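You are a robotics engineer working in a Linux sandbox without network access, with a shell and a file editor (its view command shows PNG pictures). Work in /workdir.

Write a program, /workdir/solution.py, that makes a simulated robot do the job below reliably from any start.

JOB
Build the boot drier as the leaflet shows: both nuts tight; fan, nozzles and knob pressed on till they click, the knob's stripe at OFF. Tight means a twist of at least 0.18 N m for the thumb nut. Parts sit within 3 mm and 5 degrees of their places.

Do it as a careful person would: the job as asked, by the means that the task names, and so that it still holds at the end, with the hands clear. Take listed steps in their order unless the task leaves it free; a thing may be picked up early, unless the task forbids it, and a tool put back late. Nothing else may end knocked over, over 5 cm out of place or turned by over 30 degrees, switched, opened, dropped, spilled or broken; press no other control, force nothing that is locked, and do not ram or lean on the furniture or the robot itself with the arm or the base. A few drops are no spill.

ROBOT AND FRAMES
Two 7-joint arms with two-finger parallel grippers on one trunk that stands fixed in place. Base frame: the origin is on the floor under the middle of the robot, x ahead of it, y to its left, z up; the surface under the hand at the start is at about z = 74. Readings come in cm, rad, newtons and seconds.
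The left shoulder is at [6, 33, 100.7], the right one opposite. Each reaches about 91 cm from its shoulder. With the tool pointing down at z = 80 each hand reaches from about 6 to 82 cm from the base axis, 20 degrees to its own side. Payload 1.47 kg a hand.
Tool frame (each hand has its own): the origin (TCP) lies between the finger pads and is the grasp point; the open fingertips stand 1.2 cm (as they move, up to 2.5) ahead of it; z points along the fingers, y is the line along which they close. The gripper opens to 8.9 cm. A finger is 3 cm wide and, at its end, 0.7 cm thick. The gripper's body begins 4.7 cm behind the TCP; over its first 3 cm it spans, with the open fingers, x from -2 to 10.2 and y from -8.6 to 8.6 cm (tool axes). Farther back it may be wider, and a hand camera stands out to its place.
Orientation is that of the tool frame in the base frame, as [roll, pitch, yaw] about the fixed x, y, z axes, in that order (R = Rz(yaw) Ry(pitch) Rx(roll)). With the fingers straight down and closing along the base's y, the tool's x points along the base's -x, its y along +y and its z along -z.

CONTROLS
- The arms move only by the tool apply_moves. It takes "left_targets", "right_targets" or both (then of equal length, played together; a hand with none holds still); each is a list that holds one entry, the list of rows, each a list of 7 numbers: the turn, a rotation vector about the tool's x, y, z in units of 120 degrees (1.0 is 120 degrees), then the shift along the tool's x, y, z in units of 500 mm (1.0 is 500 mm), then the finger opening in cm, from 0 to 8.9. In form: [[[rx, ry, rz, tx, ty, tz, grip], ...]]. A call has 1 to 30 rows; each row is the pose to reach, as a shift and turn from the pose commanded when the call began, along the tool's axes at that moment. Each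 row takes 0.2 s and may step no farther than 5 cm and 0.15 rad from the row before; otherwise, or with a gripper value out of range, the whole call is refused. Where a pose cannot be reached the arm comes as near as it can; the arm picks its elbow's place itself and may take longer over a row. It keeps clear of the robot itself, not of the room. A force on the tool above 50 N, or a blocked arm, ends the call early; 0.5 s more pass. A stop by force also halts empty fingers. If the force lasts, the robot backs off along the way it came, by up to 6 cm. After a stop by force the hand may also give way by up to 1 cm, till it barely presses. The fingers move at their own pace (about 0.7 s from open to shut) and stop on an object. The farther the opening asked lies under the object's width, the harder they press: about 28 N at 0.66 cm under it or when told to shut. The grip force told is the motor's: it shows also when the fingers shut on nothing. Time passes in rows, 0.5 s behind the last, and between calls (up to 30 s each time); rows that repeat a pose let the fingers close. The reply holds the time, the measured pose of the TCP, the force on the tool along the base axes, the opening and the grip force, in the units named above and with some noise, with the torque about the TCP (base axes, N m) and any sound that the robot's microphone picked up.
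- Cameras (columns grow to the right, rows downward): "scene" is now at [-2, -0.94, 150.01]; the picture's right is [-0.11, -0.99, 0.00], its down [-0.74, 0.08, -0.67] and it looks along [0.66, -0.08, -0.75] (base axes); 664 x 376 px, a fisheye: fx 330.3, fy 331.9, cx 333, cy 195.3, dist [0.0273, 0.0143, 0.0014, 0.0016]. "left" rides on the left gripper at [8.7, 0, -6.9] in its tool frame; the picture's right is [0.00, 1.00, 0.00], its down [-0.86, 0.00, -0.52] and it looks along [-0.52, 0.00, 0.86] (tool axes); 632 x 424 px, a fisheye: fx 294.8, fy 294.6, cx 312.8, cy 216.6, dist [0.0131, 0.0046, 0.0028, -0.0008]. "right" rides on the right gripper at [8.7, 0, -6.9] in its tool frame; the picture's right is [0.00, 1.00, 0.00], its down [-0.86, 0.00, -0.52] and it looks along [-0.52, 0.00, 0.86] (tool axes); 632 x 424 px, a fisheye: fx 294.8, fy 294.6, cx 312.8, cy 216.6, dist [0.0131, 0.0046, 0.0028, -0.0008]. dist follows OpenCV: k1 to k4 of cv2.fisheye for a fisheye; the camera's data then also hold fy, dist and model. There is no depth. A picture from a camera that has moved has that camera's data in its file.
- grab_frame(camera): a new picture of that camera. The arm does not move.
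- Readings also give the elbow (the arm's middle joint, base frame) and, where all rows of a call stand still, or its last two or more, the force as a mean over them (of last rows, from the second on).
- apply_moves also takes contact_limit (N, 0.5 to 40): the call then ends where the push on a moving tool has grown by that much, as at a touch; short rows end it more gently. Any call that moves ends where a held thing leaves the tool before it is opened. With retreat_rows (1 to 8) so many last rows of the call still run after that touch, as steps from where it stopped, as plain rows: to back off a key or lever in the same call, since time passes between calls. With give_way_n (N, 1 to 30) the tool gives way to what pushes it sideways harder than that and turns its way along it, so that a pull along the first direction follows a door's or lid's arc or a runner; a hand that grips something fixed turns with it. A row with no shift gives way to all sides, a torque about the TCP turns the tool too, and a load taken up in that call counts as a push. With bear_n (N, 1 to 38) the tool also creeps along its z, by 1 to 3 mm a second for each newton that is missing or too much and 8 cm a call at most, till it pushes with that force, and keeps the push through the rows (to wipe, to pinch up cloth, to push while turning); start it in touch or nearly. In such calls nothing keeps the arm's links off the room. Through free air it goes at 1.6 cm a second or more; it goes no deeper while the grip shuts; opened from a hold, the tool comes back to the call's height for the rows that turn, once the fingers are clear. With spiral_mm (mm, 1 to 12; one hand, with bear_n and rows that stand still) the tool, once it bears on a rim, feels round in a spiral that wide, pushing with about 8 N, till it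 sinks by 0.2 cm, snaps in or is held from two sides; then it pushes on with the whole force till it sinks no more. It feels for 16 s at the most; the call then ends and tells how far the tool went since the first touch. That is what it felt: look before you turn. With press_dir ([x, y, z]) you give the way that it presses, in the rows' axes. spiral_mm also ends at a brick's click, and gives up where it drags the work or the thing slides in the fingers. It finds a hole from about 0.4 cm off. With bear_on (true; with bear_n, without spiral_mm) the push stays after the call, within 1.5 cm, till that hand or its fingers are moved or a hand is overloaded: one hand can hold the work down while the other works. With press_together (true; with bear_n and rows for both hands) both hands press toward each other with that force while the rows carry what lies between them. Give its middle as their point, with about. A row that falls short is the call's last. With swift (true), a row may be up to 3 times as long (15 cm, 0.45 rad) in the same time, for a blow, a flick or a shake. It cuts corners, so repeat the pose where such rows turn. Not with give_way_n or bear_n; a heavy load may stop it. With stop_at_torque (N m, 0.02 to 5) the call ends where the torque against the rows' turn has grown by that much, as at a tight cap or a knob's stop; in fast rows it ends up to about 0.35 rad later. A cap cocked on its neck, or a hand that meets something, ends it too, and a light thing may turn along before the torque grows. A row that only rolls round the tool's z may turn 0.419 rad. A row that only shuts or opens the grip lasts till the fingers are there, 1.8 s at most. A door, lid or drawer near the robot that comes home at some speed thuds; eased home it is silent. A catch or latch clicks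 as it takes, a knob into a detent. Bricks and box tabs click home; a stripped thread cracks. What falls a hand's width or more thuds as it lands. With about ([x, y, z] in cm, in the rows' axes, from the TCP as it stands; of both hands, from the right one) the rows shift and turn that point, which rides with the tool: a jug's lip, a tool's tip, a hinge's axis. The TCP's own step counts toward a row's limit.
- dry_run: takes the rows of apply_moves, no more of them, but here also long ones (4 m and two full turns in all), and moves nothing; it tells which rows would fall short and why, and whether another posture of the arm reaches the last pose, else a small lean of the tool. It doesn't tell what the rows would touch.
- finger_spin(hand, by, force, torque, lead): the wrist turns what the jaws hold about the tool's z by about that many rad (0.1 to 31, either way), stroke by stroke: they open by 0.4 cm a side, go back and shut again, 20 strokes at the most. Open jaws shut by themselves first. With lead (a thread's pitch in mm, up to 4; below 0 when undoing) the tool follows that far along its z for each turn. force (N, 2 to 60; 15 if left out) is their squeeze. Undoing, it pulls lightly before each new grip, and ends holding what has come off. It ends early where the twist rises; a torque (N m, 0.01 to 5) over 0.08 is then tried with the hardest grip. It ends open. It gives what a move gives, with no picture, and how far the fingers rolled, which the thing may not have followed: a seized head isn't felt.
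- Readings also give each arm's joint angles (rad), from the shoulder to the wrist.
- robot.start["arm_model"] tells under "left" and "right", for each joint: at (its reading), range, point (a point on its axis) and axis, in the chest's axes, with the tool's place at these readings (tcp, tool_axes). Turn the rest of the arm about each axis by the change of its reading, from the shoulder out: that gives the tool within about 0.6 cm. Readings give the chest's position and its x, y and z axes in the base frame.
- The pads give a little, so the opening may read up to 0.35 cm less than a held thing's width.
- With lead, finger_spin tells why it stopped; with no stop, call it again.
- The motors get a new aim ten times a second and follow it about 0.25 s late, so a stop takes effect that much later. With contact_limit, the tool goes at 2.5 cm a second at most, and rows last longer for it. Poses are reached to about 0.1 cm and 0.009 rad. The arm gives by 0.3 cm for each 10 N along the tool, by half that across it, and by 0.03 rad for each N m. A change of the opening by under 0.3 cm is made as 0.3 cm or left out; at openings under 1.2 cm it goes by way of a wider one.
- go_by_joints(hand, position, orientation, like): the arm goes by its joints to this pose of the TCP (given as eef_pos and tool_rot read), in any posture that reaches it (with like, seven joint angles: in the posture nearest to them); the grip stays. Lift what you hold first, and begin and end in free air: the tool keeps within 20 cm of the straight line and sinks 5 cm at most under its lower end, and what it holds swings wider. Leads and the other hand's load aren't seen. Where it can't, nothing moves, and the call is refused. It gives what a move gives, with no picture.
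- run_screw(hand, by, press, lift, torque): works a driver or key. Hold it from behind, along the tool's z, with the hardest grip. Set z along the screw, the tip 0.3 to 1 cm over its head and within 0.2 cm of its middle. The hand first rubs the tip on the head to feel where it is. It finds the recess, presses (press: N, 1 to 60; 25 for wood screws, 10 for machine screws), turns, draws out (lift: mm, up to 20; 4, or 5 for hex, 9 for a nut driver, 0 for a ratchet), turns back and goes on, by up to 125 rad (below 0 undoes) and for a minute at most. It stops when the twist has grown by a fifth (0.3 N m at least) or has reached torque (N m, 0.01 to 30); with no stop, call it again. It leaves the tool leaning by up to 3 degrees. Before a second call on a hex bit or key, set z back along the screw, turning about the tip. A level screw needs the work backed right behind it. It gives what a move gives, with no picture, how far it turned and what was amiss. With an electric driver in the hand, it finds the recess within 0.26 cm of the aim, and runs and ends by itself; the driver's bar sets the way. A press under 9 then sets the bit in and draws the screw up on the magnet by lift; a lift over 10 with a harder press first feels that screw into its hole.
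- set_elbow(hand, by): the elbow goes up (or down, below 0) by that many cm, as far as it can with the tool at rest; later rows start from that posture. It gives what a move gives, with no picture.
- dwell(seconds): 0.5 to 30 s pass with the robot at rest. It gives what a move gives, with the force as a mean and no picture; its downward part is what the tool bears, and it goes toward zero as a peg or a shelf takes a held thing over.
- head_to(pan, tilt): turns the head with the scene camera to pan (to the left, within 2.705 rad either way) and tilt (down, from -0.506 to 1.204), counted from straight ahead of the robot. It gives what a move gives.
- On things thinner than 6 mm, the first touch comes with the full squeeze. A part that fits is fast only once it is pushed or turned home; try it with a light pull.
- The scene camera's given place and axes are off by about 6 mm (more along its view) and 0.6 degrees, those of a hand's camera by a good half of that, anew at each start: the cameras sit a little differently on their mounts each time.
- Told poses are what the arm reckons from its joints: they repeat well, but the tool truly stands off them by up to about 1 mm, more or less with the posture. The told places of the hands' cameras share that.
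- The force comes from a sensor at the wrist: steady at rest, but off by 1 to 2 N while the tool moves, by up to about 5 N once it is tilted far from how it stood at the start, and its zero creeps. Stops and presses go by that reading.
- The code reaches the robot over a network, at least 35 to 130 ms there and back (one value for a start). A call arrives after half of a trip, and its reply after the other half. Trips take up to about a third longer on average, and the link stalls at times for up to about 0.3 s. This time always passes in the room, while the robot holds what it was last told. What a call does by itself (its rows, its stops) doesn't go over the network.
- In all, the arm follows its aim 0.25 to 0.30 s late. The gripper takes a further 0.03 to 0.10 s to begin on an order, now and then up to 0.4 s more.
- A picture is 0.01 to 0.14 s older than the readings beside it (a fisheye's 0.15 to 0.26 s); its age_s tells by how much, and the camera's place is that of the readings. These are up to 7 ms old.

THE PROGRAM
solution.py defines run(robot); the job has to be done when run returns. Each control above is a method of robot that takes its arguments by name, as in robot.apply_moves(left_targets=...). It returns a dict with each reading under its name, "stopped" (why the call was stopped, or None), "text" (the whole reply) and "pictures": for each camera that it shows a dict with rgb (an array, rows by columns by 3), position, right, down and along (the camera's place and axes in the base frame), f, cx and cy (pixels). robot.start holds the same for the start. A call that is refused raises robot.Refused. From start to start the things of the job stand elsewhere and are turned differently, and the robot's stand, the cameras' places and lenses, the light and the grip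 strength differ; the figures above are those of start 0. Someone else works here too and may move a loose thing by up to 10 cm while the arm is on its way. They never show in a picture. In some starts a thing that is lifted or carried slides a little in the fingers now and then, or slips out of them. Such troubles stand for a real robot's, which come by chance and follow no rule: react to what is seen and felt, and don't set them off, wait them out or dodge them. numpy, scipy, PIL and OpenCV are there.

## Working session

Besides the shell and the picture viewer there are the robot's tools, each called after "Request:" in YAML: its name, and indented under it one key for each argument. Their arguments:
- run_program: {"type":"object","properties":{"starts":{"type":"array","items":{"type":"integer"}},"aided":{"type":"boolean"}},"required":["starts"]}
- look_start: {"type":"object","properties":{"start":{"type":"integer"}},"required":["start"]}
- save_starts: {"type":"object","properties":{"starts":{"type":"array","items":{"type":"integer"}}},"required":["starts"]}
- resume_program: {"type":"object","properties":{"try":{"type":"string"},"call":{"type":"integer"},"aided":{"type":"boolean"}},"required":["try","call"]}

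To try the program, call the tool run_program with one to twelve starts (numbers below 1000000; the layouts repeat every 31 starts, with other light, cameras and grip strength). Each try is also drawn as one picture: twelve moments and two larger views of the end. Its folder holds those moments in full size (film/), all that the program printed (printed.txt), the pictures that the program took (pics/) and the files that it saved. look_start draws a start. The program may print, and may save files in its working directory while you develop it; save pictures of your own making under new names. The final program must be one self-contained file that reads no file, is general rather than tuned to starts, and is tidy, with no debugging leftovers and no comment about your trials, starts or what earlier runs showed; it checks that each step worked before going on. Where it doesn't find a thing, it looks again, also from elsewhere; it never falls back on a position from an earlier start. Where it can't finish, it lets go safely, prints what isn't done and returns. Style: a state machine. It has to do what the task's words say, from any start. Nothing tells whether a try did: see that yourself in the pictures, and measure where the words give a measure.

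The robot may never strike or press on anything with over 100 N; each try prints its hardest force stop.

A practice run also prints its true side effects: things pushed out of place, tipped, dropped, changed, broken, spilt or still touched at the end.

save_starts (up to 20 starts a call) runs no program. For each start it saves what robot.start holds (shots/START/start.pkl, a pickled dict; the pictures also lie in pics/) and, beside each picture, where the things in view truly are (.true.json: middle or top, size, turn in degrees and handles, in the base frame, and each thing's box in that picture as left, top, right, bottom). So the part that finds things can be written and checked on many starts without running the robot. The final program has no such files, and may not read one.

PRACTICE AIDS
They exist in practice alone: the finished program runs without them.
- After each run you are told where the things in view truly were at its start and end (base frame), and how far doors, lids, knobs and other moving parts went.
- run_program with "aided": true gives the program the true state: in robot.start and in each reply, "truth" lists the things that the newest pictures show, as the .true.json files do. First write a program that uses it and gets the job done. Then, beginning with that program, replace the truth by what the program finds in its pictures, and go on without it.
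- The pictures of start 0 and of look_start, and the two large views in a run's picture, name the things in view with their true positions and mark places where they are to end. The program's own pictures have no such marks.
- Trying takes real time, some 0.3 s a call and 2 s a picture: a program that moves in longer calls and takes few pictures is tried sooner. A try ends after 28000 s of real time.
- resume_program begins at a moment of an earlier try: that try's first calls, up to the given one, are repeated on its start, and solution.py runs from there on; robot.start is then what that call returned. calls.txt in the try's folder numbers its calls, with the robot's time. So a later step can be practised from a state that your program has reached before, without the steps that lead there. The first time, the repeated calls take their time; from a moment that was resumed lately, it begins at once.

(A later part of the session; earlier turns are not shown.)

```bash
cd /workdir; cat src/65_plan.py src/70_arm.py
```

```text
# ---------------------------------------------------------------- planning

CAMERA, SIGHT = np.array([8.7, 0, -6.9]), np.array([-0.517, 0, 0.856])  # a hand camera's place and line of sight
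REGRASP = 5.0  # the cost of one more move of a part
MARGIN = 2.0  # the room that a move by joints leaves all round at its ends
FOREARM = np.array([(0, -4), (0, 4), (7, -4), (7, 4), (14, 0), (21, 0)])  # points back from the wrist and across it

# The arm takes the part, seen as its twin at start, by the hold and brings it to the goal.
# If the move ends in a seat, the goal is told in the seat's frame.
Move = collections.namedtuple("Move", "arm part start goal seat hold")


def leaning_tool(yaw, pitch):
    """Tool axes with the camera on the side that yaw points to and the fingers swung toward it by pitch."""
    return level(0 * UP, yaw + np.pi).R @ DOWN @ turn([0, pitch, 0])


class Stand:
    """A part at a pose, with the cost and the best twin pose of each hold there for each arm."""

    def __init__(self, planner, part, thing, holds, against=0.0, seat=None):
        self.part, self.against, self.seat = part, against, seat
        pose, twins = thing.pose, twins_of(part.kind)
        if len(twins) > 4 and abs(pose.z[2]) < 0.99:
            pose = pose @ level(0 * UP, np.arctan2(pose.R[2, 1], pose.R[2, 0]))
        self.poses, things, costs = pose @ twins, planner.site.things(part), []
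        for k in range(0, len(holds), 1500 // len(twins)):
            some = holds[k:k + 1500 // len(twins)]
            tools = (self.poses[None] @ joined([hold.tool for hold in some])[:, None]).flat()
            balls = np.repeat([gripper_balls(hold.opening) for hold in some], len(twins), 0)
            costs.append(planner.rate(tools, balls, things, BACK, 7).reshape(len(HANDS), -1, len(twins)))
        costs = np.concatenate(costs, 1) + (np.inf if planner.site.overhung(thing, part) else 0)
        self.twin, self.cost = costs.argmin(2).ravel(), (costs.min(2) + [hold.cost / 2 for hold in holds]).ravel()


class Planner:
    """Chooses holds, moves, places to look from and ways through the air that the arms can reach and that hit nothing."""

    def __init__(self, arms, site):
        self.arms, self.site, self.shunned = arms, site, []

    def room(self, tools, balls, things):
        return self.site.room(tools.out(balls[..., :3]), things) - balls[..., 3]

    def fits(self, tool, move):
        """Whether the fingers can let go of the move's part at that tool pose."""
        return self.room(tool, gripper_balls(move.hold.opening), self.site.things(move.part)).min() > -0.25

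    def limb_room(self, arm, postures, things, slack=0.0):
        """The forearm's room; with so much slack also that from the trunk and from where the other arm rests."""
        tcp, _, joints, axes = arm.kinematics.forward(postures)
        forearm = joints[:, 5:6] + FOREARM @ np.stack([unit(joints[:, 3] - joints[:, 5]), axes[:, 5]], 1)
        limb = np.stack([forearm[:, -1], joints[:, 5], tcp], 1)
        own = np.minimum(np.hypot(limb[..., 0], limb[..., 1]) - 22, 26 + arm.side * limb[..., 1])
        return np.minimum(self.site.room(forearm, things).min(1) - 6, own.min(1) + slack)

    def rate(self, tools, balls, things, back=0.0, lift=0.0):
        """The cost of tool poses for each arm, with the way back and the way up from them; endless if out of the question."""
        tilt = angle_between(tools.z, -UP)
        cost = np.where(tilt < 1.7, tilt + tilt ** 2 + 2 * np.maximum(-tools.R[:, 2, 0], 0), np.inf)
        for tool in self.shunned:
            cost += 4 * ((np.linalg.norm(tools.p - tool.p, axis=1) < 4) & ((tools.R * tool.R).sum((1, 2)) > 2.8))
        ways = [tools] + [tools.backed(back), tools.shifted(lift * UP)] * (back > 0)
        balls = np.broadcast_to(balls, (len(tools),) + balls.shape[-2:])
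        for way, weight in zip(ways, (4, 1, 1)):
            some = cost < np.inf
            room = (self.room(way[some], balls[some], things) / (0.2 + 0.3 * balls[some, :, 3])).min(1, initial=9)
            cost[some] += np.where(room > 0, weight * np.exp(-np.abs(room)), np.inf)
        costs, some = np.tile(cost, (len(self.arms), 1)), cost < np.inf
        for arm, cost in zip(self.arms, costs) if some.any() else ():
            first, strain = arm.kinematics.solve(tools[some])[0], 0
            for way in ways:
                postures, reached = arm.kinematics.track(first, way[some], 7 * (way is not tools))
                room = self.limb_room(arm, postures, things)
                here = arm.kinematics.strain(postures) + 3 * np.exp(-np.abs(room) / 3)
                strain = np.maximum(strain, np.where(reached & (room > 0), here, np.inf))
            cost[some] += strain
        return costs

    def first_move(self, holds, starts, spots, goals):
        """The cost of the best chain of up to three moves from a start by way of spots to a goal, and its first move."""
        ends = spots + goals
        table, against = np.array([end.cost for end in ends]), np.array([end.against for end in ends])
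        onward = np.where(np.arange(len(ends)) < len(spots), np.inf, against)
        for _ in range(2):
            further = np.min(table + onward[:, None], 0)
            onward[:len(spots)] = (REGRASP + against + np.min(table + further, 1))[:len(spots)]
        total = np.array([start.cost for start in starts])[:, None] + table + onward[:, None]
        s, e, k = np.unravel_index(total.argmin(), total.shape)
        start, end, (hand, hold) = starts[s], ends[e], divmod(k, len(holds))
        goal = (end.seat.pose.inverse() if end.seat else Pose()) @ end.poses[end.twin[k]]
        move = Move(self.arms[hand], start.part, start.poses[start.twin[k]], goal, end.seat, holds[hold])
        return total.min(), move if total.min() < np.inf else None

    def spots(self, part, holds, n):
        return [Stand(self, part, thing, holds, against) for thing, against in self.site.spots(part, n)]

    def build_in(self, parts, seats):
        """The next move that brings one of the parts to one of the seats, if need be by way of the table."""
        holds, above = holds_of(parts[0].kind), LEAFLET[parts[0].kind].rest * UP
        starts = [Stand(self, part, part, holds) for part in parts]
        nearest = min(parts, key=lambda part: self.site.gap(part, seats))
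        goals = [Stand(self, nearest, seat.at(seat.pose.shifted(above)), holds, seat=seat) for seat in seats]
        cost, move = self.first_move(holds, starts, [], goals)
        easiest, spots = min(starts, key=lambda start: start.cost.min()), []
        for n, good_enough in ((5, 11), (12, 30)):
            if cost > good_enough and easiest.cost.min() < np.inf and min(goal.cost.min() for goal in goals) < np.inf:
                spots += self.spots(easiest.part, holds, n)
                cost, move = min((cost, move), self.first_move(holds, [easiest], spots, goals), key=lambda m: m[0])
        return move

    def set_aside(self, part):
        """A move that takes the part to a free place, upright if it can be."""
        holds = holds_of(part.kind, cramped=True)
        cost = Stand(self, part, part, holds).cost.reshape(len(HANDS), -1).min(0)
        holds = [holds[k] for k in np.argsort(cost)[:80] if cost[k] < np.inf]
        spots = holds and self.spots(part, holds, 6)
        return self.first_move(holds, [Stand(self, part, part, holds)], [], spots)[1] if spots else None

    def put_down(self, move, load):
        """The move changed so that it ends on the table, for the part as it now lies in the hand."""
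        holds = [move.hold._replace(tool=load.pose.inverse())]
        spots, hand = self.spots(move.part, holds, 25), self.arms.index(move.arm)
        best = min(spots, key=lambda spot: spot.cost[hand] + spot.against, default=None)
        goal = best.poses[best.twin[hand]] if best and best.cost[hand] < np.inf else move.start
        return move._replace(goal=goal, seat=None)

    def spin(self, nut, things):
        """The cost, arm and tool pose for running down a nut: from straight above and with room all round."""
        tools = level(nut.p + NUT_GRIP * UP, circle(12)) @ Pose(R=DOWN)
        costs = self.rate(tools, gripper_balls(NUT + PLAY), things, 3, 3)
        hand, k = np.unravel_index(costs.argmin(), costs.shape)
        free = self.room(tools, gripper_balls(NUT + PLAY), things).min() > -0.3
        return costs.min() if free else np.inf, self.arms[hand], tools[k]

    def nuts_cost(self, base):
        return max(self.spin(base @ Pose((*at, DECK + LEAFLET["nut"].rest)), [])[0] for at in STUDS)

    def slide(self):
        """The shortest slide of the base that brings both studs within easy reach, if they aren't."""
        base, holds, options = self.site.base, holds_of(self.site.base.kind), []
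        if self.nuts_cost(base.pose) < 3:
            return None
        others = self.site.things(*self.site.drier())
        for way, length in itertools.product(np.radians(np.arange(135, 226, 15)), (2, 3, 4, 4.6, 6, 8)):
            there = base.at(base.pose.shifted(length * np.array([np.cos(way), np.sin(way), 0])))
            if self.site.room(there.skin + 0.7 * UP, others).min() > 0.5:
                options.append((self.nuts_cost(there.pose) + length / 3 + 3 * (length > 5), there))
        cost, there = min(options, key=lambda option: option[0], default=(np.inf, None))
        if cost < self.nuts_cost(base.pose):
            return self.first_move(holds, [Stand(self, base, base, holds)], [], [Stand(self, base, there, holds)])[1]
        return None

    def drag(self, part):
        """An arm, a tool pose with the shut fingertips on top of the part, and a shift that draws it into the open."""
        site, others = self.site, self.site.things(part)
        column = part.middle + np.outer(np.arange(8, -1, -0.1), UP)
        top = level(column[np.argmax(part.distance(column) < 0)], circle(12))
        touches = joined([hold.tool for x in (0, -0.9, 0.9) for hold in pinches(0, 0, (x, 0, 0), (0, 20), -0.3)])
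        tools, balls = (top[:, None] @ touches).flat(), gripper_balls(0)

        def openness(shift):
            path = part.skin + UP + np.multiply.outer((0.3, 0.6, 1), shift)[:, None]
            gaps = [min([4] + [other.distance(skin).min() for other in others if other not in site.boards]) for skin in path]
            clear = site.room(path, others).min() > -0.2 and site.ground.read(site.ground.inland, part.middle + shift) > 3
            return sum(gaps) + CHANCE.uniform() if clear else 0

        shifts = [(openness(shift), shift) for shift in 5 * level(0 * UP, circle(16)).R[:, 0]]
        for worth, shift in sorted(shifts, key=lambda option: -option[0]):
            costs = self.rate(tools, balls, others, 3, 3) + self.rate(tools.shifted(shift), balls, others, 3, 3)
            hand, k = np.unravel_index(costs.argmin(), costs.shape)
            if worth > 0 and costs.min() < np.inf:
                return self.arms[hand], tools[k], shift
        raise Snag(f"there is no way to get at the {part.kind}")

    def lookouts(self, arm, turn_number):
        """Tool poses from which the arm's camera sees its half of the table; others on each of three turns."""
        shift, pitch = (((0, 0), 0.44), ((-7, 9), 0.44), ((-2, -2), 0.2))[turn_number % 3]
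        eyes = np.add([(45, 3), (68, 3), (70, 24), (45, 24), (68, 46), (45, 46)], shift)
        R = leaning_tool(0.6 * arm.side * np.arctan2(eyes[:, 1] - 33, eyes[:, 0] - 6), pitch)
        tools = Pose(np.c_[eyes * (1, arm.side), np.full(len(eyes), TABLE + 43)] - R @ CAMERA, R)
        return tools[arm.kinematics.solve(tools)[1]]

    def viewpoints(self, thing):
        """An arm, and two tool poses from which its camera sees the thing close up from different sides."""
        others, near = self.site.things(thing), 19 + 0.8 * thing.shape.radius
        R = np.concatenate([leaning_tool(circle(12), pitch) for pitch in (-0.2, 0.15, 0.5)] * 2)
        distance = np.repeat([near, near + 9], len(R) // 2)
        eyes = thing.middle - distance[:, None] * (R @ SIGHT)
        tools, points = Pose(eyes - R @ CAMERA, R), CHANCE.choice(thing.skin, 30)
        hidden = [np.any([other.hides(points + 0.3 * UP, eye) for other in others], 0).mean() for eye in eyes]
        costs = self.rate(tools, gripper_balls(WIDE), self.site.things(), 2, 2) + 8 * np.array(hidden) + distance / 8
        costs += [[0.5 * arm.resting] for arm in self.arms]
        apart = angle_between((R @ SIGHT)[:, None], R @ SIGHT)
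        twist = np.linalg.norm(R[:, None] - R, axis=(2, 3))
        pairs = costs[:, :, None] + costs[:, None] + 8 * np.maximum(0.9 - apart, 0) + 0.4 * twist
        hand, first, second = np.unravel_index(pairs.argmin(), pairs.shape)
        return self.arms[hand], tools[[first, second]]

    def exits(self, arm, tool, posture, balls, things):
        """The cost, pose and posture of each place in free air that a straight move leads to from a tool pose."""
        inward, lengths, found = unit((arm.kinematics.points[0] - tool.p) * (1 - UP)), np.r_[0:9:2, 11:30:4], []
        for way in (UP, UP + 0.7 * inward):
            steps = tool.shifted(np.outer(lengths, way))
            postures, reached = arm.kinematics.track(np.tile(posture, (len(steps), 1)), steps, 15)
            room = np.minimum(self.room(steps, balls, things).min(1), self.limb_room(arm, postures, things, 3) + 1)
            easy = reached & (arm.kinematics.strain(postures) < np.inf) & (room > min(room[0], 0) - 0.2)
            passable = np.logical_and.accumulate(easy | (lengths == 0))
            brink = np.maximum(10 - self.site.ground.read(self.site.ground.inland, steps.p), 0) * bool(arm.load)
            found += [(lengths[k] * np.linalg.norm(way) + 8 * brink[k], steps[k], postures[k])
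                      for k in np.flatnonzero(passable & (room > MARGIN)) if k or way is UP]
        return found

    def stops(self, arm, first, last, balls, things, caution):
        """The poses and postures at which a move by joints pauses so as to keep near to straight lines.

        None if the move isn't free. Midway, where the arm may stray, it needs more room by the caution.
        """
        sweep = np.max(np.abs(last - first) * (70, 70, 50, 50, 30, 30, 14))
        n = 12 * (1 + int(sweep / 30))
        postures = np.linspace(first, last, n + 1)
        tools = arm.kinematics.pose(postures)
        stray = caution * np.minimum(sweep / 20 * (1 - np.abs(np.linspace(-1, 1, n + 1))), 1)
        if (self.room(tools, balls, things).min(1) - stray).min() < MARGIN - 0.5:
            return None
        if self.limb_room(arm, postures, things, 3).min() < MARGIN - 1.5:
            return None
        for pieces in (1, 2, 3, 4):
            marks = np.arange(0, n + 1, n // pieces)
            chords = np.transpose([np.interp(np.arange(n + 1), marks, column) for column in tools.p[marks].T])
            if np.linalg.norm(tools.p - chords, axis=1).max() < 15 and (tools.p - chords)[:, 2].min() > -4:
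                break
        return [(tools[k], postures[k]) for k in marks[1:-1]]

    def way(self, arm, goal):
        """The shortest free way to a tool pose: a pose to move straight to, then poses and postures to go to by joints."""
        balls, things = gripper_balls(round(arm.opening, 1)), self.site.things(arm.part)
        if arm.load:
            skin = arm.load.pose.out(CHANCE.choice(arm.load.shape.points, 120))
            balls = np.vstack([balls, np.c_[skin, np.full(len(skin), 0.3)]])
        starts = self.exits(arm, arm.pose, arm.joints, balls, things)
        ends = self.exits(arm, goal, arm.kinematics.solve(goal.flat())[0][0], balls, things)
        pairs = sorted(itertools.product(starts, ends), key=lambda pair: pair[0][0] + 1.5 * pair[1][0])
        for caution, ((_, leave, first), (_, enter, last)) in itertools.product((4, 1.5, 0), pairs):
            stops = self.stops(arm, first, last, balls, things, caution)
            if stops is not None:
                return leave, stops + [(enter, last)]
        rest = arm.kinematics.solve(arm.rest.flat())[0][0]
        for (_, leave, first), (_, enter, last) in pairs[::-10]:
            there, on = (self.stops(arm, *ends, balls, things, 0) for ends in ((first, rest), (rest, last)))
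            if there is not None and on is not None:
                return leave, there + [(arm.rest, rest)] + on + [(enter, last)]
        self.shunned.append(goal)
        raise Snag(f"the {arm.hand} arm finds no free way")
GIVE = np.array([0.015, 0.015, 0.03])  # how far the tool gives along its axes for each newton


class Snag(Exception):
    """Something didn't go as planned."""


class Arm:
    """One arm with its gripper and its camera."""

    def __init__(self, robot, hand):
        self.robot, self.hand, self.side, self.reply = robot, hand, 1 if hand == "left" else -1, robot.start
        self.kinematics = Kinematics(self.reply["arm_model"][hand], self.reply["chest position"], self.reply["chest axes"])
        self.rest, self.resting = Pose((38, 46 * self.side, TABLE + 36), leaning_tool(0, 0)), False
        self.aim, self.grip, self.camera, self.clicked = self.pose, WIDE, None, False
        self.part = self.load = None  # the part in the hand, and the same in the tool's frame

    @property
    def pose(self):
        return Pose(self.reply[self.hand + "_eef_pos"],
                    Rotation.from_euler("xyz", self.reply[self.hand + "_tool_rot"]).as_matrix())

    @property
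    def joints(self):
        return np.array(self.reply[self.hand + "_joint angles"])

    @property
    def opening(self):
        return self.reply[self.hand + "_gripper_width"]

    def play(self, rows, goal, **options):
        """Runs rows of turns and shifts that end at the goal; tells whether nothing stopped them."""
        rows = np.c_[np.divide(rows, [2 * np.pi / 3] * 3 + [50] * 3), np.full(len(rows), self.grip)]
        self.reply = self.robot.apply_moves(**{self.hand + "_targets": [rows.tolist()]}, **options)
        self.aim = self.pose if self.reply["stopped"] else goal
        self.clicked |= any(sound in str(self.reply.get("heard")) for sound in ("snap", "click"))
        return not self.reply["stopped"]

    def try_move(self, goal, step=3.0, **options):
        way = self.aim.inverse() @ goal
        spin = turn_vector(way.R)
        n = min(28, 1 + int(max(np.linalg.norm(way.p) / step, np.linalg.norm(spin) / 0.13)))
        return self.play(np.outer(np.r_[1:n + 1, n] / n, np.r_[spin, way.p]), goal, **options)

    def move(self, goal, step=3.0, **options):
        """Moves the tool straight to the goal; a second try makes up for an aim that a push has left astray."""
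        if self.try_move(goal, step, **options) and np.linalg.norm(self.pose.p - goal.p) > 0.2:
            self.aim = self.pose
            self.try_move(goal, step, **options)
        self.check_arrival(goal)

    def jump(self, goal, posture, splits=3):
        """Goes to the goal by the joints; a way that the robot refuses is gone in halves, the shortest ones straight."""
        angles = Rotation.from_matrix(goal.R.copy()).as_euler("xyz")
        try:
            self.reply = self.robot.go_by_joints(hand=self.hand, position=goal.p.tolist(), orientation=angles.tolist(),
                                                 like=posture.tolist())
            self.aim = self.pose if self.reply["stopped"] else goal
        except self.robot.Refused:
            halfway = (self.joints + posture) / 2
            if splits:
                self.jump(self.kinematics.pose(halfway[None])[0], halfway, splits - 1)
                self.jump(goal, posture, splits - 1)
            else:
                self.try_move(goal)
        self.check_arrival(goal)

    def check_arrival(self, goal):
        if self.reply["stopped"]:
            raise Snag(f"the {self.hand} arm stopped: {self.reply['stopped']}")
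        if np.linalg.norm(self.pose.p - goal.p) > 0.5 or np.linalg.norm(self.pose.R - goal.R) > 0.06:
            raise Snag(f"the {self.hand} arm fell short")

        if opening != self.grip:
            self.grip = opening
            self.play(np.zeros((1, 6)), self.aim)

    def press(self, force, rows=10, **options):
        """Pushes straight down and takes the push back again."""
        if self.play(np.zeros((rows, 6)), self.aim, bear_n=force, press_dir=(-self.aim.R[2]).tolist(), **options):
            self.aim = self.pose @ Pose(-GIVE * (self.reply[self.hand + "_contact_force"] @ self.pose.R))
            self.try_move(self.pose)

    def spin(self, angle, torque):
        """Runs a nut down by about that angle; tells whether the twist reached the torque."""
        self.reply = self.robot.finger_spin(hand=self.hand, by=angle, force=15, torque=torque, lead=1.0)
        self.aim, self.grip = self.pose, self.opening
        return "torque asked" in str(self.reply["stopped"])

    def shot(self):
        return self.robot.grab_frame(camera=self.hand)["pictures"][self.hand], self.pose, self.opening

    def look(self):
        return View(*self.shot(), *self.camera)
```

```bash
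cd /workdir; cat src/80_job.py
```

```text
# ---------------------------------------------------------------- the state machine

TIGHT = 0.25  # the twist that the nuts get, in N m
CLOSE = (6, 4, 3, 2, 1.5, 1, 0.7)  # the widths for fitting a thing in a close view
NUDGES = np.array([(0, 0), (0.15, 0), (-0.15, 0), (0, 0.13), (0, -0.13), (0.3, 0), (-0.3, 0)])  # to the camera and across
MOST_STATES, MOST_SURVEYS, MOST_SNAGS = 600, 12, 20


class Job:
    """Each state is a method that returns the next state."""

    def __init__(self, robot):
        self.arms, self.site = [Arm(robot, hand) for hand in HANDS], Site()
        self.planner = Planner(self.arms, self.site)
        self.arm, self.move, self.part = self.arms[0], None, None
        self.inspected, self.in_the_way, self.blamed = set(), [], set()
        self.stale, self.slid = True, False
        self.surveys = self.snags = self.tries = 0

    # ------------------------------------------------------------ deciding and looking

    def choose(self):
        """Goes on with the leaflet's next step, or with what has to come before it."""
        site, seats, self.tries = self.site, self.site.next_seats(), 0
        if not (seats or self.stale) or self.surveys > MOST_SURVEYS or self.snags > MOST_SNAGS:
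            return self.finish
        if self.stale:
            return self.survey
        parts = self.in_the_way[:1] or [part for part in site.loose if part.kind == seats[0].kind]
        if not (parts or any(seat.filled for seat in seats)):
            return self.survey
        if not self.in_the_way and not self.slid and any(seat.kind == "nut" and not seat.done for seat in site.seats):
            self.slid, self.move = True, self.planner.slide()
            return self.pick if self.move else self.choose
        if not self.in_the_way and any(seat.filled for seat in seats):
            return self.tighten
        self.part = next((part for part in parts if part not in self.inspected), None)
        if self.part:
            return self.inspect
        if self.in_the_way:
            self.move = self.planner.set_aside(self.in_the_way.pop(0))
            return self.pick if self.move else self.choose
        self.move = self.planner.build_in(parts, seats)
        if not self.move:
            return self.blame(parts + seats)
        return self.sight if self.move.seat and self.move.seat.kind == "cover" else self.pick

    def survey(self):
        """Looks over the table with both hand cameras, from other places each time, and takes stock."""
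        site, views = self.site, []
        for arm in self.arms:
            arm.set_grip(WIDE)
            shots = []
            for tool in self.planner.lookouts(arm, self.surveys):
                self.travel(arm, tool)
                shots.append(arm.shot())
            arm.camera = arm.camera or calibrate(shots)
            views += [View(*shot, *arm.camera) for shot in shots]
        self.surveys += 1
        self.stale, self.slid = not site.take_stock(views), False
        due = {seat.kind for seat in site.next_seats()}
        self.in_the_way = [part for part in site.loose if part.kind not in due and site.gap(part, site.drier()) < 1.5]
        return self.choose

    def inspect(self):
        """Looks closely at a part from two sides to see exactly where and how it lies."""
        arm, tools = self.planner.viewpoints(self.part)
        arm.set_grip(WIDE)
        views, before = [], self.part.middle
        for tool in tools:
            self.travel(arm, tool)
            views.append(arm.look())
        self.stale = not self.site.find_again(self.part, views)
        if np.linalg.norm(self.part.middle - before) < 3:
            self.inspected.add(self.part)
        return self.choose

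    def sight(self):
        """Takes the base's bearings from above, since the cover will hide it from the hand that carries it."""
        arm = self.move.arm
        arm.set_grip(WIDE)
        self.travel(arm, (self.goal @ self.move.hold.tool).backed(BACK))
        self.refit_base(arm.look())
        return self.pick

    # ------------------------------------------------------------ moving a part

    def pick(self):
        """Checks from right above that the part is still there, takes it and lifts it."""
        arm, part, hold = self.move.arm, self.move.part, self.move.hold.tool
        arm.set_grip(self.move.hold.opening)
        self.travel(arm, (self.move.start @ hold).backed(BACK))
        seen = part.at(self.move.start)
        if not self.confirm(arm.look(), seen, self.site.things(part)):
            self.inspected.discard(part)
            self.planner.shunned.append(arm.aim.backed(-BACK))
            self.stale, self.snags = part is self.site.base, self.snags + 1
            return self.choose
        arm.move(seen.pose @ hold, contact_limit=6)
        arm.set_grip(0)
        if not self.holding():
            raise Snag(f"the fingers missed the {part.kind}")
        arm.part, arm.load = part, part.at(arm.pose.inverse() @ seen.pose)
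        if part is self.site.base:
            arm.move(arm.aim.shifted(self.move.goal.p - self.move.start.p), 0.6, contact_limit=20)
            return self.release
        arm.move(arm.aim.shifted(3 * UP), 1.0, contact_limit=15)
        return self.carry

    def carry(self):
        """Brings the part to just above where it goes, lining it up by what the camera sees of both."""
        arm, seat = self.arm, self.move.seat
        entry = LEAFLET[seat.kind].entry if seat else 0.6
        self.travel(arm, self.tool_at(entry + 2.5))
        for gap in (0.8, 0.2, 0.2, 0.2) if seat else (0.2,):
            if not self.holding():
                raise Snag(f"the {arm.part.kind} slipped out")
            view = arm.look()
            held = self.refit_load(view)
            if seat and seat.kind != "cover":
                self.refit_base(view, held)
            if angle_between(held.pose.z, self.goal.z) > 0.45 or not self.planner.fits(self.tool_at(0), self.move):
                raise Snag(f"the {arm.part.kind} has slid too far in the fingers")
            arm.move(self.tool_at(entry + gap), contact_limit=6)
            miss = self.goal.inverse() @ held.pose
            if gap < 0.5 and np.linalg.norm(miss.p[:2]) < 0.25 and np.linalg.norm(turn_vector(miss.R)) < 0.05:
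                break
        return self.insert if seat else self.set_down

    def insert(self):
        """Lowers the part till it touches, feels for the way in if it stands on a rim, and presses it home."""
        arm, step = self.arm, LEAFLET[self.move.seat.kind]
        arm.clicked, highest = False, 3.0
        if arm.try_move(self.tool_at(step.entry - 0.5), 0.08, contact_limit=3):
            arm.try_move(self.tool_at(-0.3), 0.15, contact_limit=step.touch)
        while self.holding() and not arm.clicked and 0.35 < self.height() < highest:
            highest = self.height() - 0.3
            arm.press(step.push, 2, spiral_mm=step.feel)
        for force in (27, 32, 37):
            if step.clicks and self.holding() and not arm.clicked and self.height() < 0.6:
                arm.press(force)
        if self.holding() and (arm.clicked if step.clicks else self.height() < 0.35):
            self.site.fill(self.move.seat, arm.part)
            return self.release
        arm.move(arm.pose.shifted((step.entry + 2.5 - self.height()) * UP), 1.0, contact_limit=15)
        if self.tries + 1 == len(NUDGES):
            raise Snag(f"the {arm.part.kind} doesn't go in")
        self.tries += 1
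        return self.carry

    def set_down(self):
        self.arm.try_move(self.tool_at(-0.15), 0.15, contact_limit=3)
        if self.height() > 0.5 and self.snags < MOST_SNAGS / 2:
            raise Snag(f"something is in the way under the {self.arm.part.kind}")
        return self.release

    def drag(self):
        """Draws a part that the fingers can't get round into the open, with their shut tips on its top."""
        arm, tool, shift = self.planner.drag(self.part)
        arm.set_grip(0)
        self.travel(arm, tool.backed(3))
        if not arm.try_move(tool.shifted(-UP), 0.3, contact_limit=2):
            arm.try_move(arm.aim.shifted(shift), 0.4, bear_n=4, press_dir=(-arm.aim.R[2]).tolist())
        arm.move(arm.pose.backed(3), 1.5)
        self.inspected.discard(self.part)
        self.blamed.clear()
        self.snags += 1
        return self.choose

    def release(self):
        arm, part = self.arm, self.arm.part
        part.pose, arm.part, arm.load = arm.pose @ arm.load.pose, None, None
        self.inspected.discard(part)
        arm.set_grip(self.move.hold.opening)
        arm.move(arm.aim.backed(BACK), 1.5)
        return self.verify if self.move.seat else self.choose

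    def verify(self):
        """Sees whether the part sits in its place; after the last one the whole drier is to be looked over."""
        seat = self.move.seat
        if seat.kind == "cover":
            self.refit_base(self.arm.look())
        elif self.seen_height(seat) > LEAFLET[seat.kind].rest + 0.6 and not self.arm.clicked:
            seat.filled = seat.fast = False
            raise Snag(f"the {seat.kind} isn't in its place")
        self.stale = not self.site.next_seats()
        return self.choose

    def tighten(self):
        """Runs down the nut that was put on its stud, till it is tight."""
        seat = next(seat for seat in self.site.next_seats() if seat.filled)
        cost, arm, tool = self.planner.spin(seat.pose.shifted(LEAFLET["nut"].rest * UP), self.site.things(seat))
        if cost == np.inf:
            return self.blame([seat])
        arm.set_grip(NUT + PLAY)
        self.travel(arm, tool.backed(3))
        height = self.seen_height(seat)
        if not -0.25 < height < 1.1:
            seat.filled = False
            raise Snag("the nut doesn't stand on its stud")
        arm.move(Pose(seat.pose.p + (height + NUT_GRIP) * UP, tool.R), contact_limit=5)
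        for _ in range(3):
            tight = arm.spin(20, TIGHT)
            if arm.reply["stopped"]:
                break
        arm.move(arm.aim.backed(4), 1.5)
        left = self.seen_height(seat)
        seat.fast, seat.filled = tight and left < 0.3, left < max(0.3, height - 0.15)
        if not seat.done:
            raise Snag("the nut isn't tight")
        return self.choose

    # ------------------------------------------------------------ when it goes wrong, and the end

    def recover(self):
        """Gets the hand clear, puts down what it holds and has the table looked over again."""
        arm, self.stale = self.arm, True
        self.snags += 1
        self.planner.shunned.append(arm.aim)
        if self.snags > MOST_SNAGS:
            return self.finish
        if arm.load and self.holding() and arm.part is not self.site.base:
            arm.try_move(arm.pose.shifted(2 * UP), 1.0, contact_limit=15)
            self.move = self.planner.put_down(self.move, arm.load)
            return self.carry
        self.let_go(arm)
        return self.choose

    def finish(self):
        """Lets go of what is held, rests both arms and tells what isn't done."""
        self.snags = MOST_SNAGS + 1
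        if self.arm.load:
            self.arm.try_move(self.arm.pose.shifted(-30 * UP), contact_limit=3)
            self.let_go(self.arm)
        left = collections.Counter(seat.kind for seat in self.site.seats if not seat.done)
        print("Not done: " + ", ".join(f"{n} x {kind}" for kind, n in left.items()) if left else "The boot drier is built.")
        self.rest_arms()

    # ------------------------------------------------------------ what the states share

    def blame(self, wanted):
        """Where things can't be got at, has one of them or a part near them set aside, or at last one dragged free."""
        gaps = {part: self.site.gap(part, wanted) for part in self.site.loose if part not in self.blamed}
        nearest, self.part = min(gaps, key=gaps.get, default=None), wanted[0]
        if nearest and gaps[nearest] < 7:
            self.blamed.add(nearest)
            self.in_the_way.append(nearest)
            return self.choose
        if self.part in self.site.loose:
            return self.drag
        raise Snag(f"there is no way to get at the {self.part.kind}")

    def rest_arms(self, but=None):
        for arm in self.arms:
            if arm is not but and not arm.resting:
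                self.go(arm, arm.rest)
                arm.resting = True

    def travel(self, arm, goal):
        self.rest_arms(arm)
        self.go(arm, goal)

    def go(self, arm, goal):
        """Takes the shortest free way to the goal, planning anew from the posture in which it gets clear."""
        self.arm, arm.resting = arm, False
        for _ in range(3):
            leave, stops = self.planner.way(arm, goal)
            if np.linalg.norm(leave.p - arm.pose.p) < 0.5:
                break
            arm.move(leave)
        for pose, posture in stops:
            arm.jump(pose, posture)
        if np.linalg.norm(goal.p - arm.aim.p) > 0.5:
            arm.move(goal, contact_limit=8)

    def let_go(self, arm):
        arm.part = arm.load = None
        arm.set_grip(min(arm.opening + PLAY, WIDE) if arm.grip == 0 else arm.grip)
        arm.try_move(arm.pose.backed(3), 1.0, contact_limit=10)

    def holding(self):
        return abs(self.arm.opening - self.move.hold.width) < min(0.45, 0.6 * self.move.hold.width)

    @property
    def goal(self):
        """Where the part is to go. A seat rides with the base, and each new try at it aims a little aside."""
        if not self.move.seat:
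            return self.move.goal
        goal = self.move.seat.pose @ self.move.goal
        across = (goal @ self.move.hold.tool).R[:, 1]
        return goal.shifted(NUDGES[self.tries] @ [np.cross(UP, across), across])

    def tool_at(self, gap):
        """The tool pose that has the held part so high above its goal."""
        return self.goal.shifted(gap * UP) @ self.arm.load.pose.inverse()

    def height(self):
        return (self.arm.pose @ self.arm.load.pose).p[2] - self.goal.p[2]

    def confirm(self, view, thing, others):
        """Refines the pose of a thing at rest; tells whether the view shows it there."""
        tilt, tries = 0.02 / thing.shape.radius, [thing.at(thing.pose), thing.at(thing.pose)]
        supports = [fit([view], seen, [0.25, 0.25, 0.02, tilt, tilt, 8 * tilt], others, widths)
                    for seen, widths in zip(tries, (CLOSE[2:], CLOSE))]
        seen = tries[supports[1] > supports[0] + 0.05]
        if max(supports) < 0.33 or np.linalg.norm(seen.middle - thing.middle) > 1:
            return False
        thing.pose = seen.pose
        return True

    def refit_base(self, view, *apart):
        """Refines the base's pose by its edges and those of the parts that are fast in it, but for those set apart."""
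        site = self.site
        settle(site.base)
        members = [site.base] + [seat for seat in site.open_seats() if seat.done and seat not in apart]
        drier, others = Thing("drier", site.base.pose, Group(members)), [*site.things(self.arm.part, *members), *apart]
        edges = drier.pose.out(drier.shape.edges(drier.pose.into(view.camera.p))[0])
        if view.shows(edges, others).sum() > 60 and not self.confirm(view, drier, others):
            raise Snag("the base isn't where it was")
        site.base.pose = drier.pose

    def refit_load(self, view):
        """Finds how the part lies in the fingers, where it may have slid or swung; returns it as the view has it."""
        load, axes = self.arm.load, view.tool.R
        held, pinch = load.at(view.tool @ load.pose), Pose((0, 0, tip_ahead(self.move.hold.width) - 0.7))
        doubt = 0.27 if load.kind == "nozzle" and not self.tries else 0.05  # a nozzle's outline fits in many ways
        best = max(0.33, fit([view], held, [0.08, 0.04, 0.08, 0.003, 0.01, 0.003], (), CLOSE[1:], axes) + doubt)
        for lying in [load] + [flipped(load)] * (load.kind == "nut"):
            before = view.tool @ lying.pose
            for x, z, swing in CHANCE.normal(size=(30, 3)) * np.tile([(0.6, 0.6, 0), (0.6, 0.6, 0.2)], (15, 1)):
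                slid = load.at(view.tool @ pinch @ Pose((x, 0, z), turn([0, swing, 0])) @ pinch.inverse() @ lying.pose)
                support = fit([view], slid, [0.5, 0.04, 0.5, 0.003, 0.2 if swing else 0.01, 0.003], (), CLOSE, axes)
                support -= 0.03 * np.linalg.norm(slid.pose.p - before.p) + 0.12 * np.linalg.norm(slid.pose.R - before.R)
                best, held = (support, slid) if support > best else (best, held)
        if held.kind == "knob":
            turn_to_stripe([view], held)
        load.pose = view.tool.inverse() @ held.pose
        return held

    def seen_height(self, seat):
        """How high above its place a new picture shows the part of a seat; endless if it doesn't show it."""
        view, site = self.arm.look(), self.site
        self.refit_base(view, seat)
        tries = [seat.at(seat.pose.shifted(height * UP)) for height in (0, 0.4, 0.8, 1.4)]
        slack = [0.06, 0.06, 0.3, 0.003, 0.003, 0.003]
        supports = np.array([fit([view], seen, slack, site.things(seat), CLOSE[2:]) for seen in tries])
        heights = np.array([seen.pose.p[2] for seen in tries]) - seat.pose.p[2]
        return heights[np.argmax(supports - 0.1 * np.abs(heights))] if supports.max() > 0.25 else np.inf


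def run(robot):
    cv2.setNumThreads(1)
    job = Job(robot)
    state = job.choose
    for count in itertools.count():
        try:
            state = job.finish() if count > MOST_STATES else state()
        except (Snag, robot.Refused) as snag:
            print(f"Snag in {state.__name__}: {snag}")
            state = None if state == job.finish or count > MOST_STATES else job.recover
        if state is None:
            return
```

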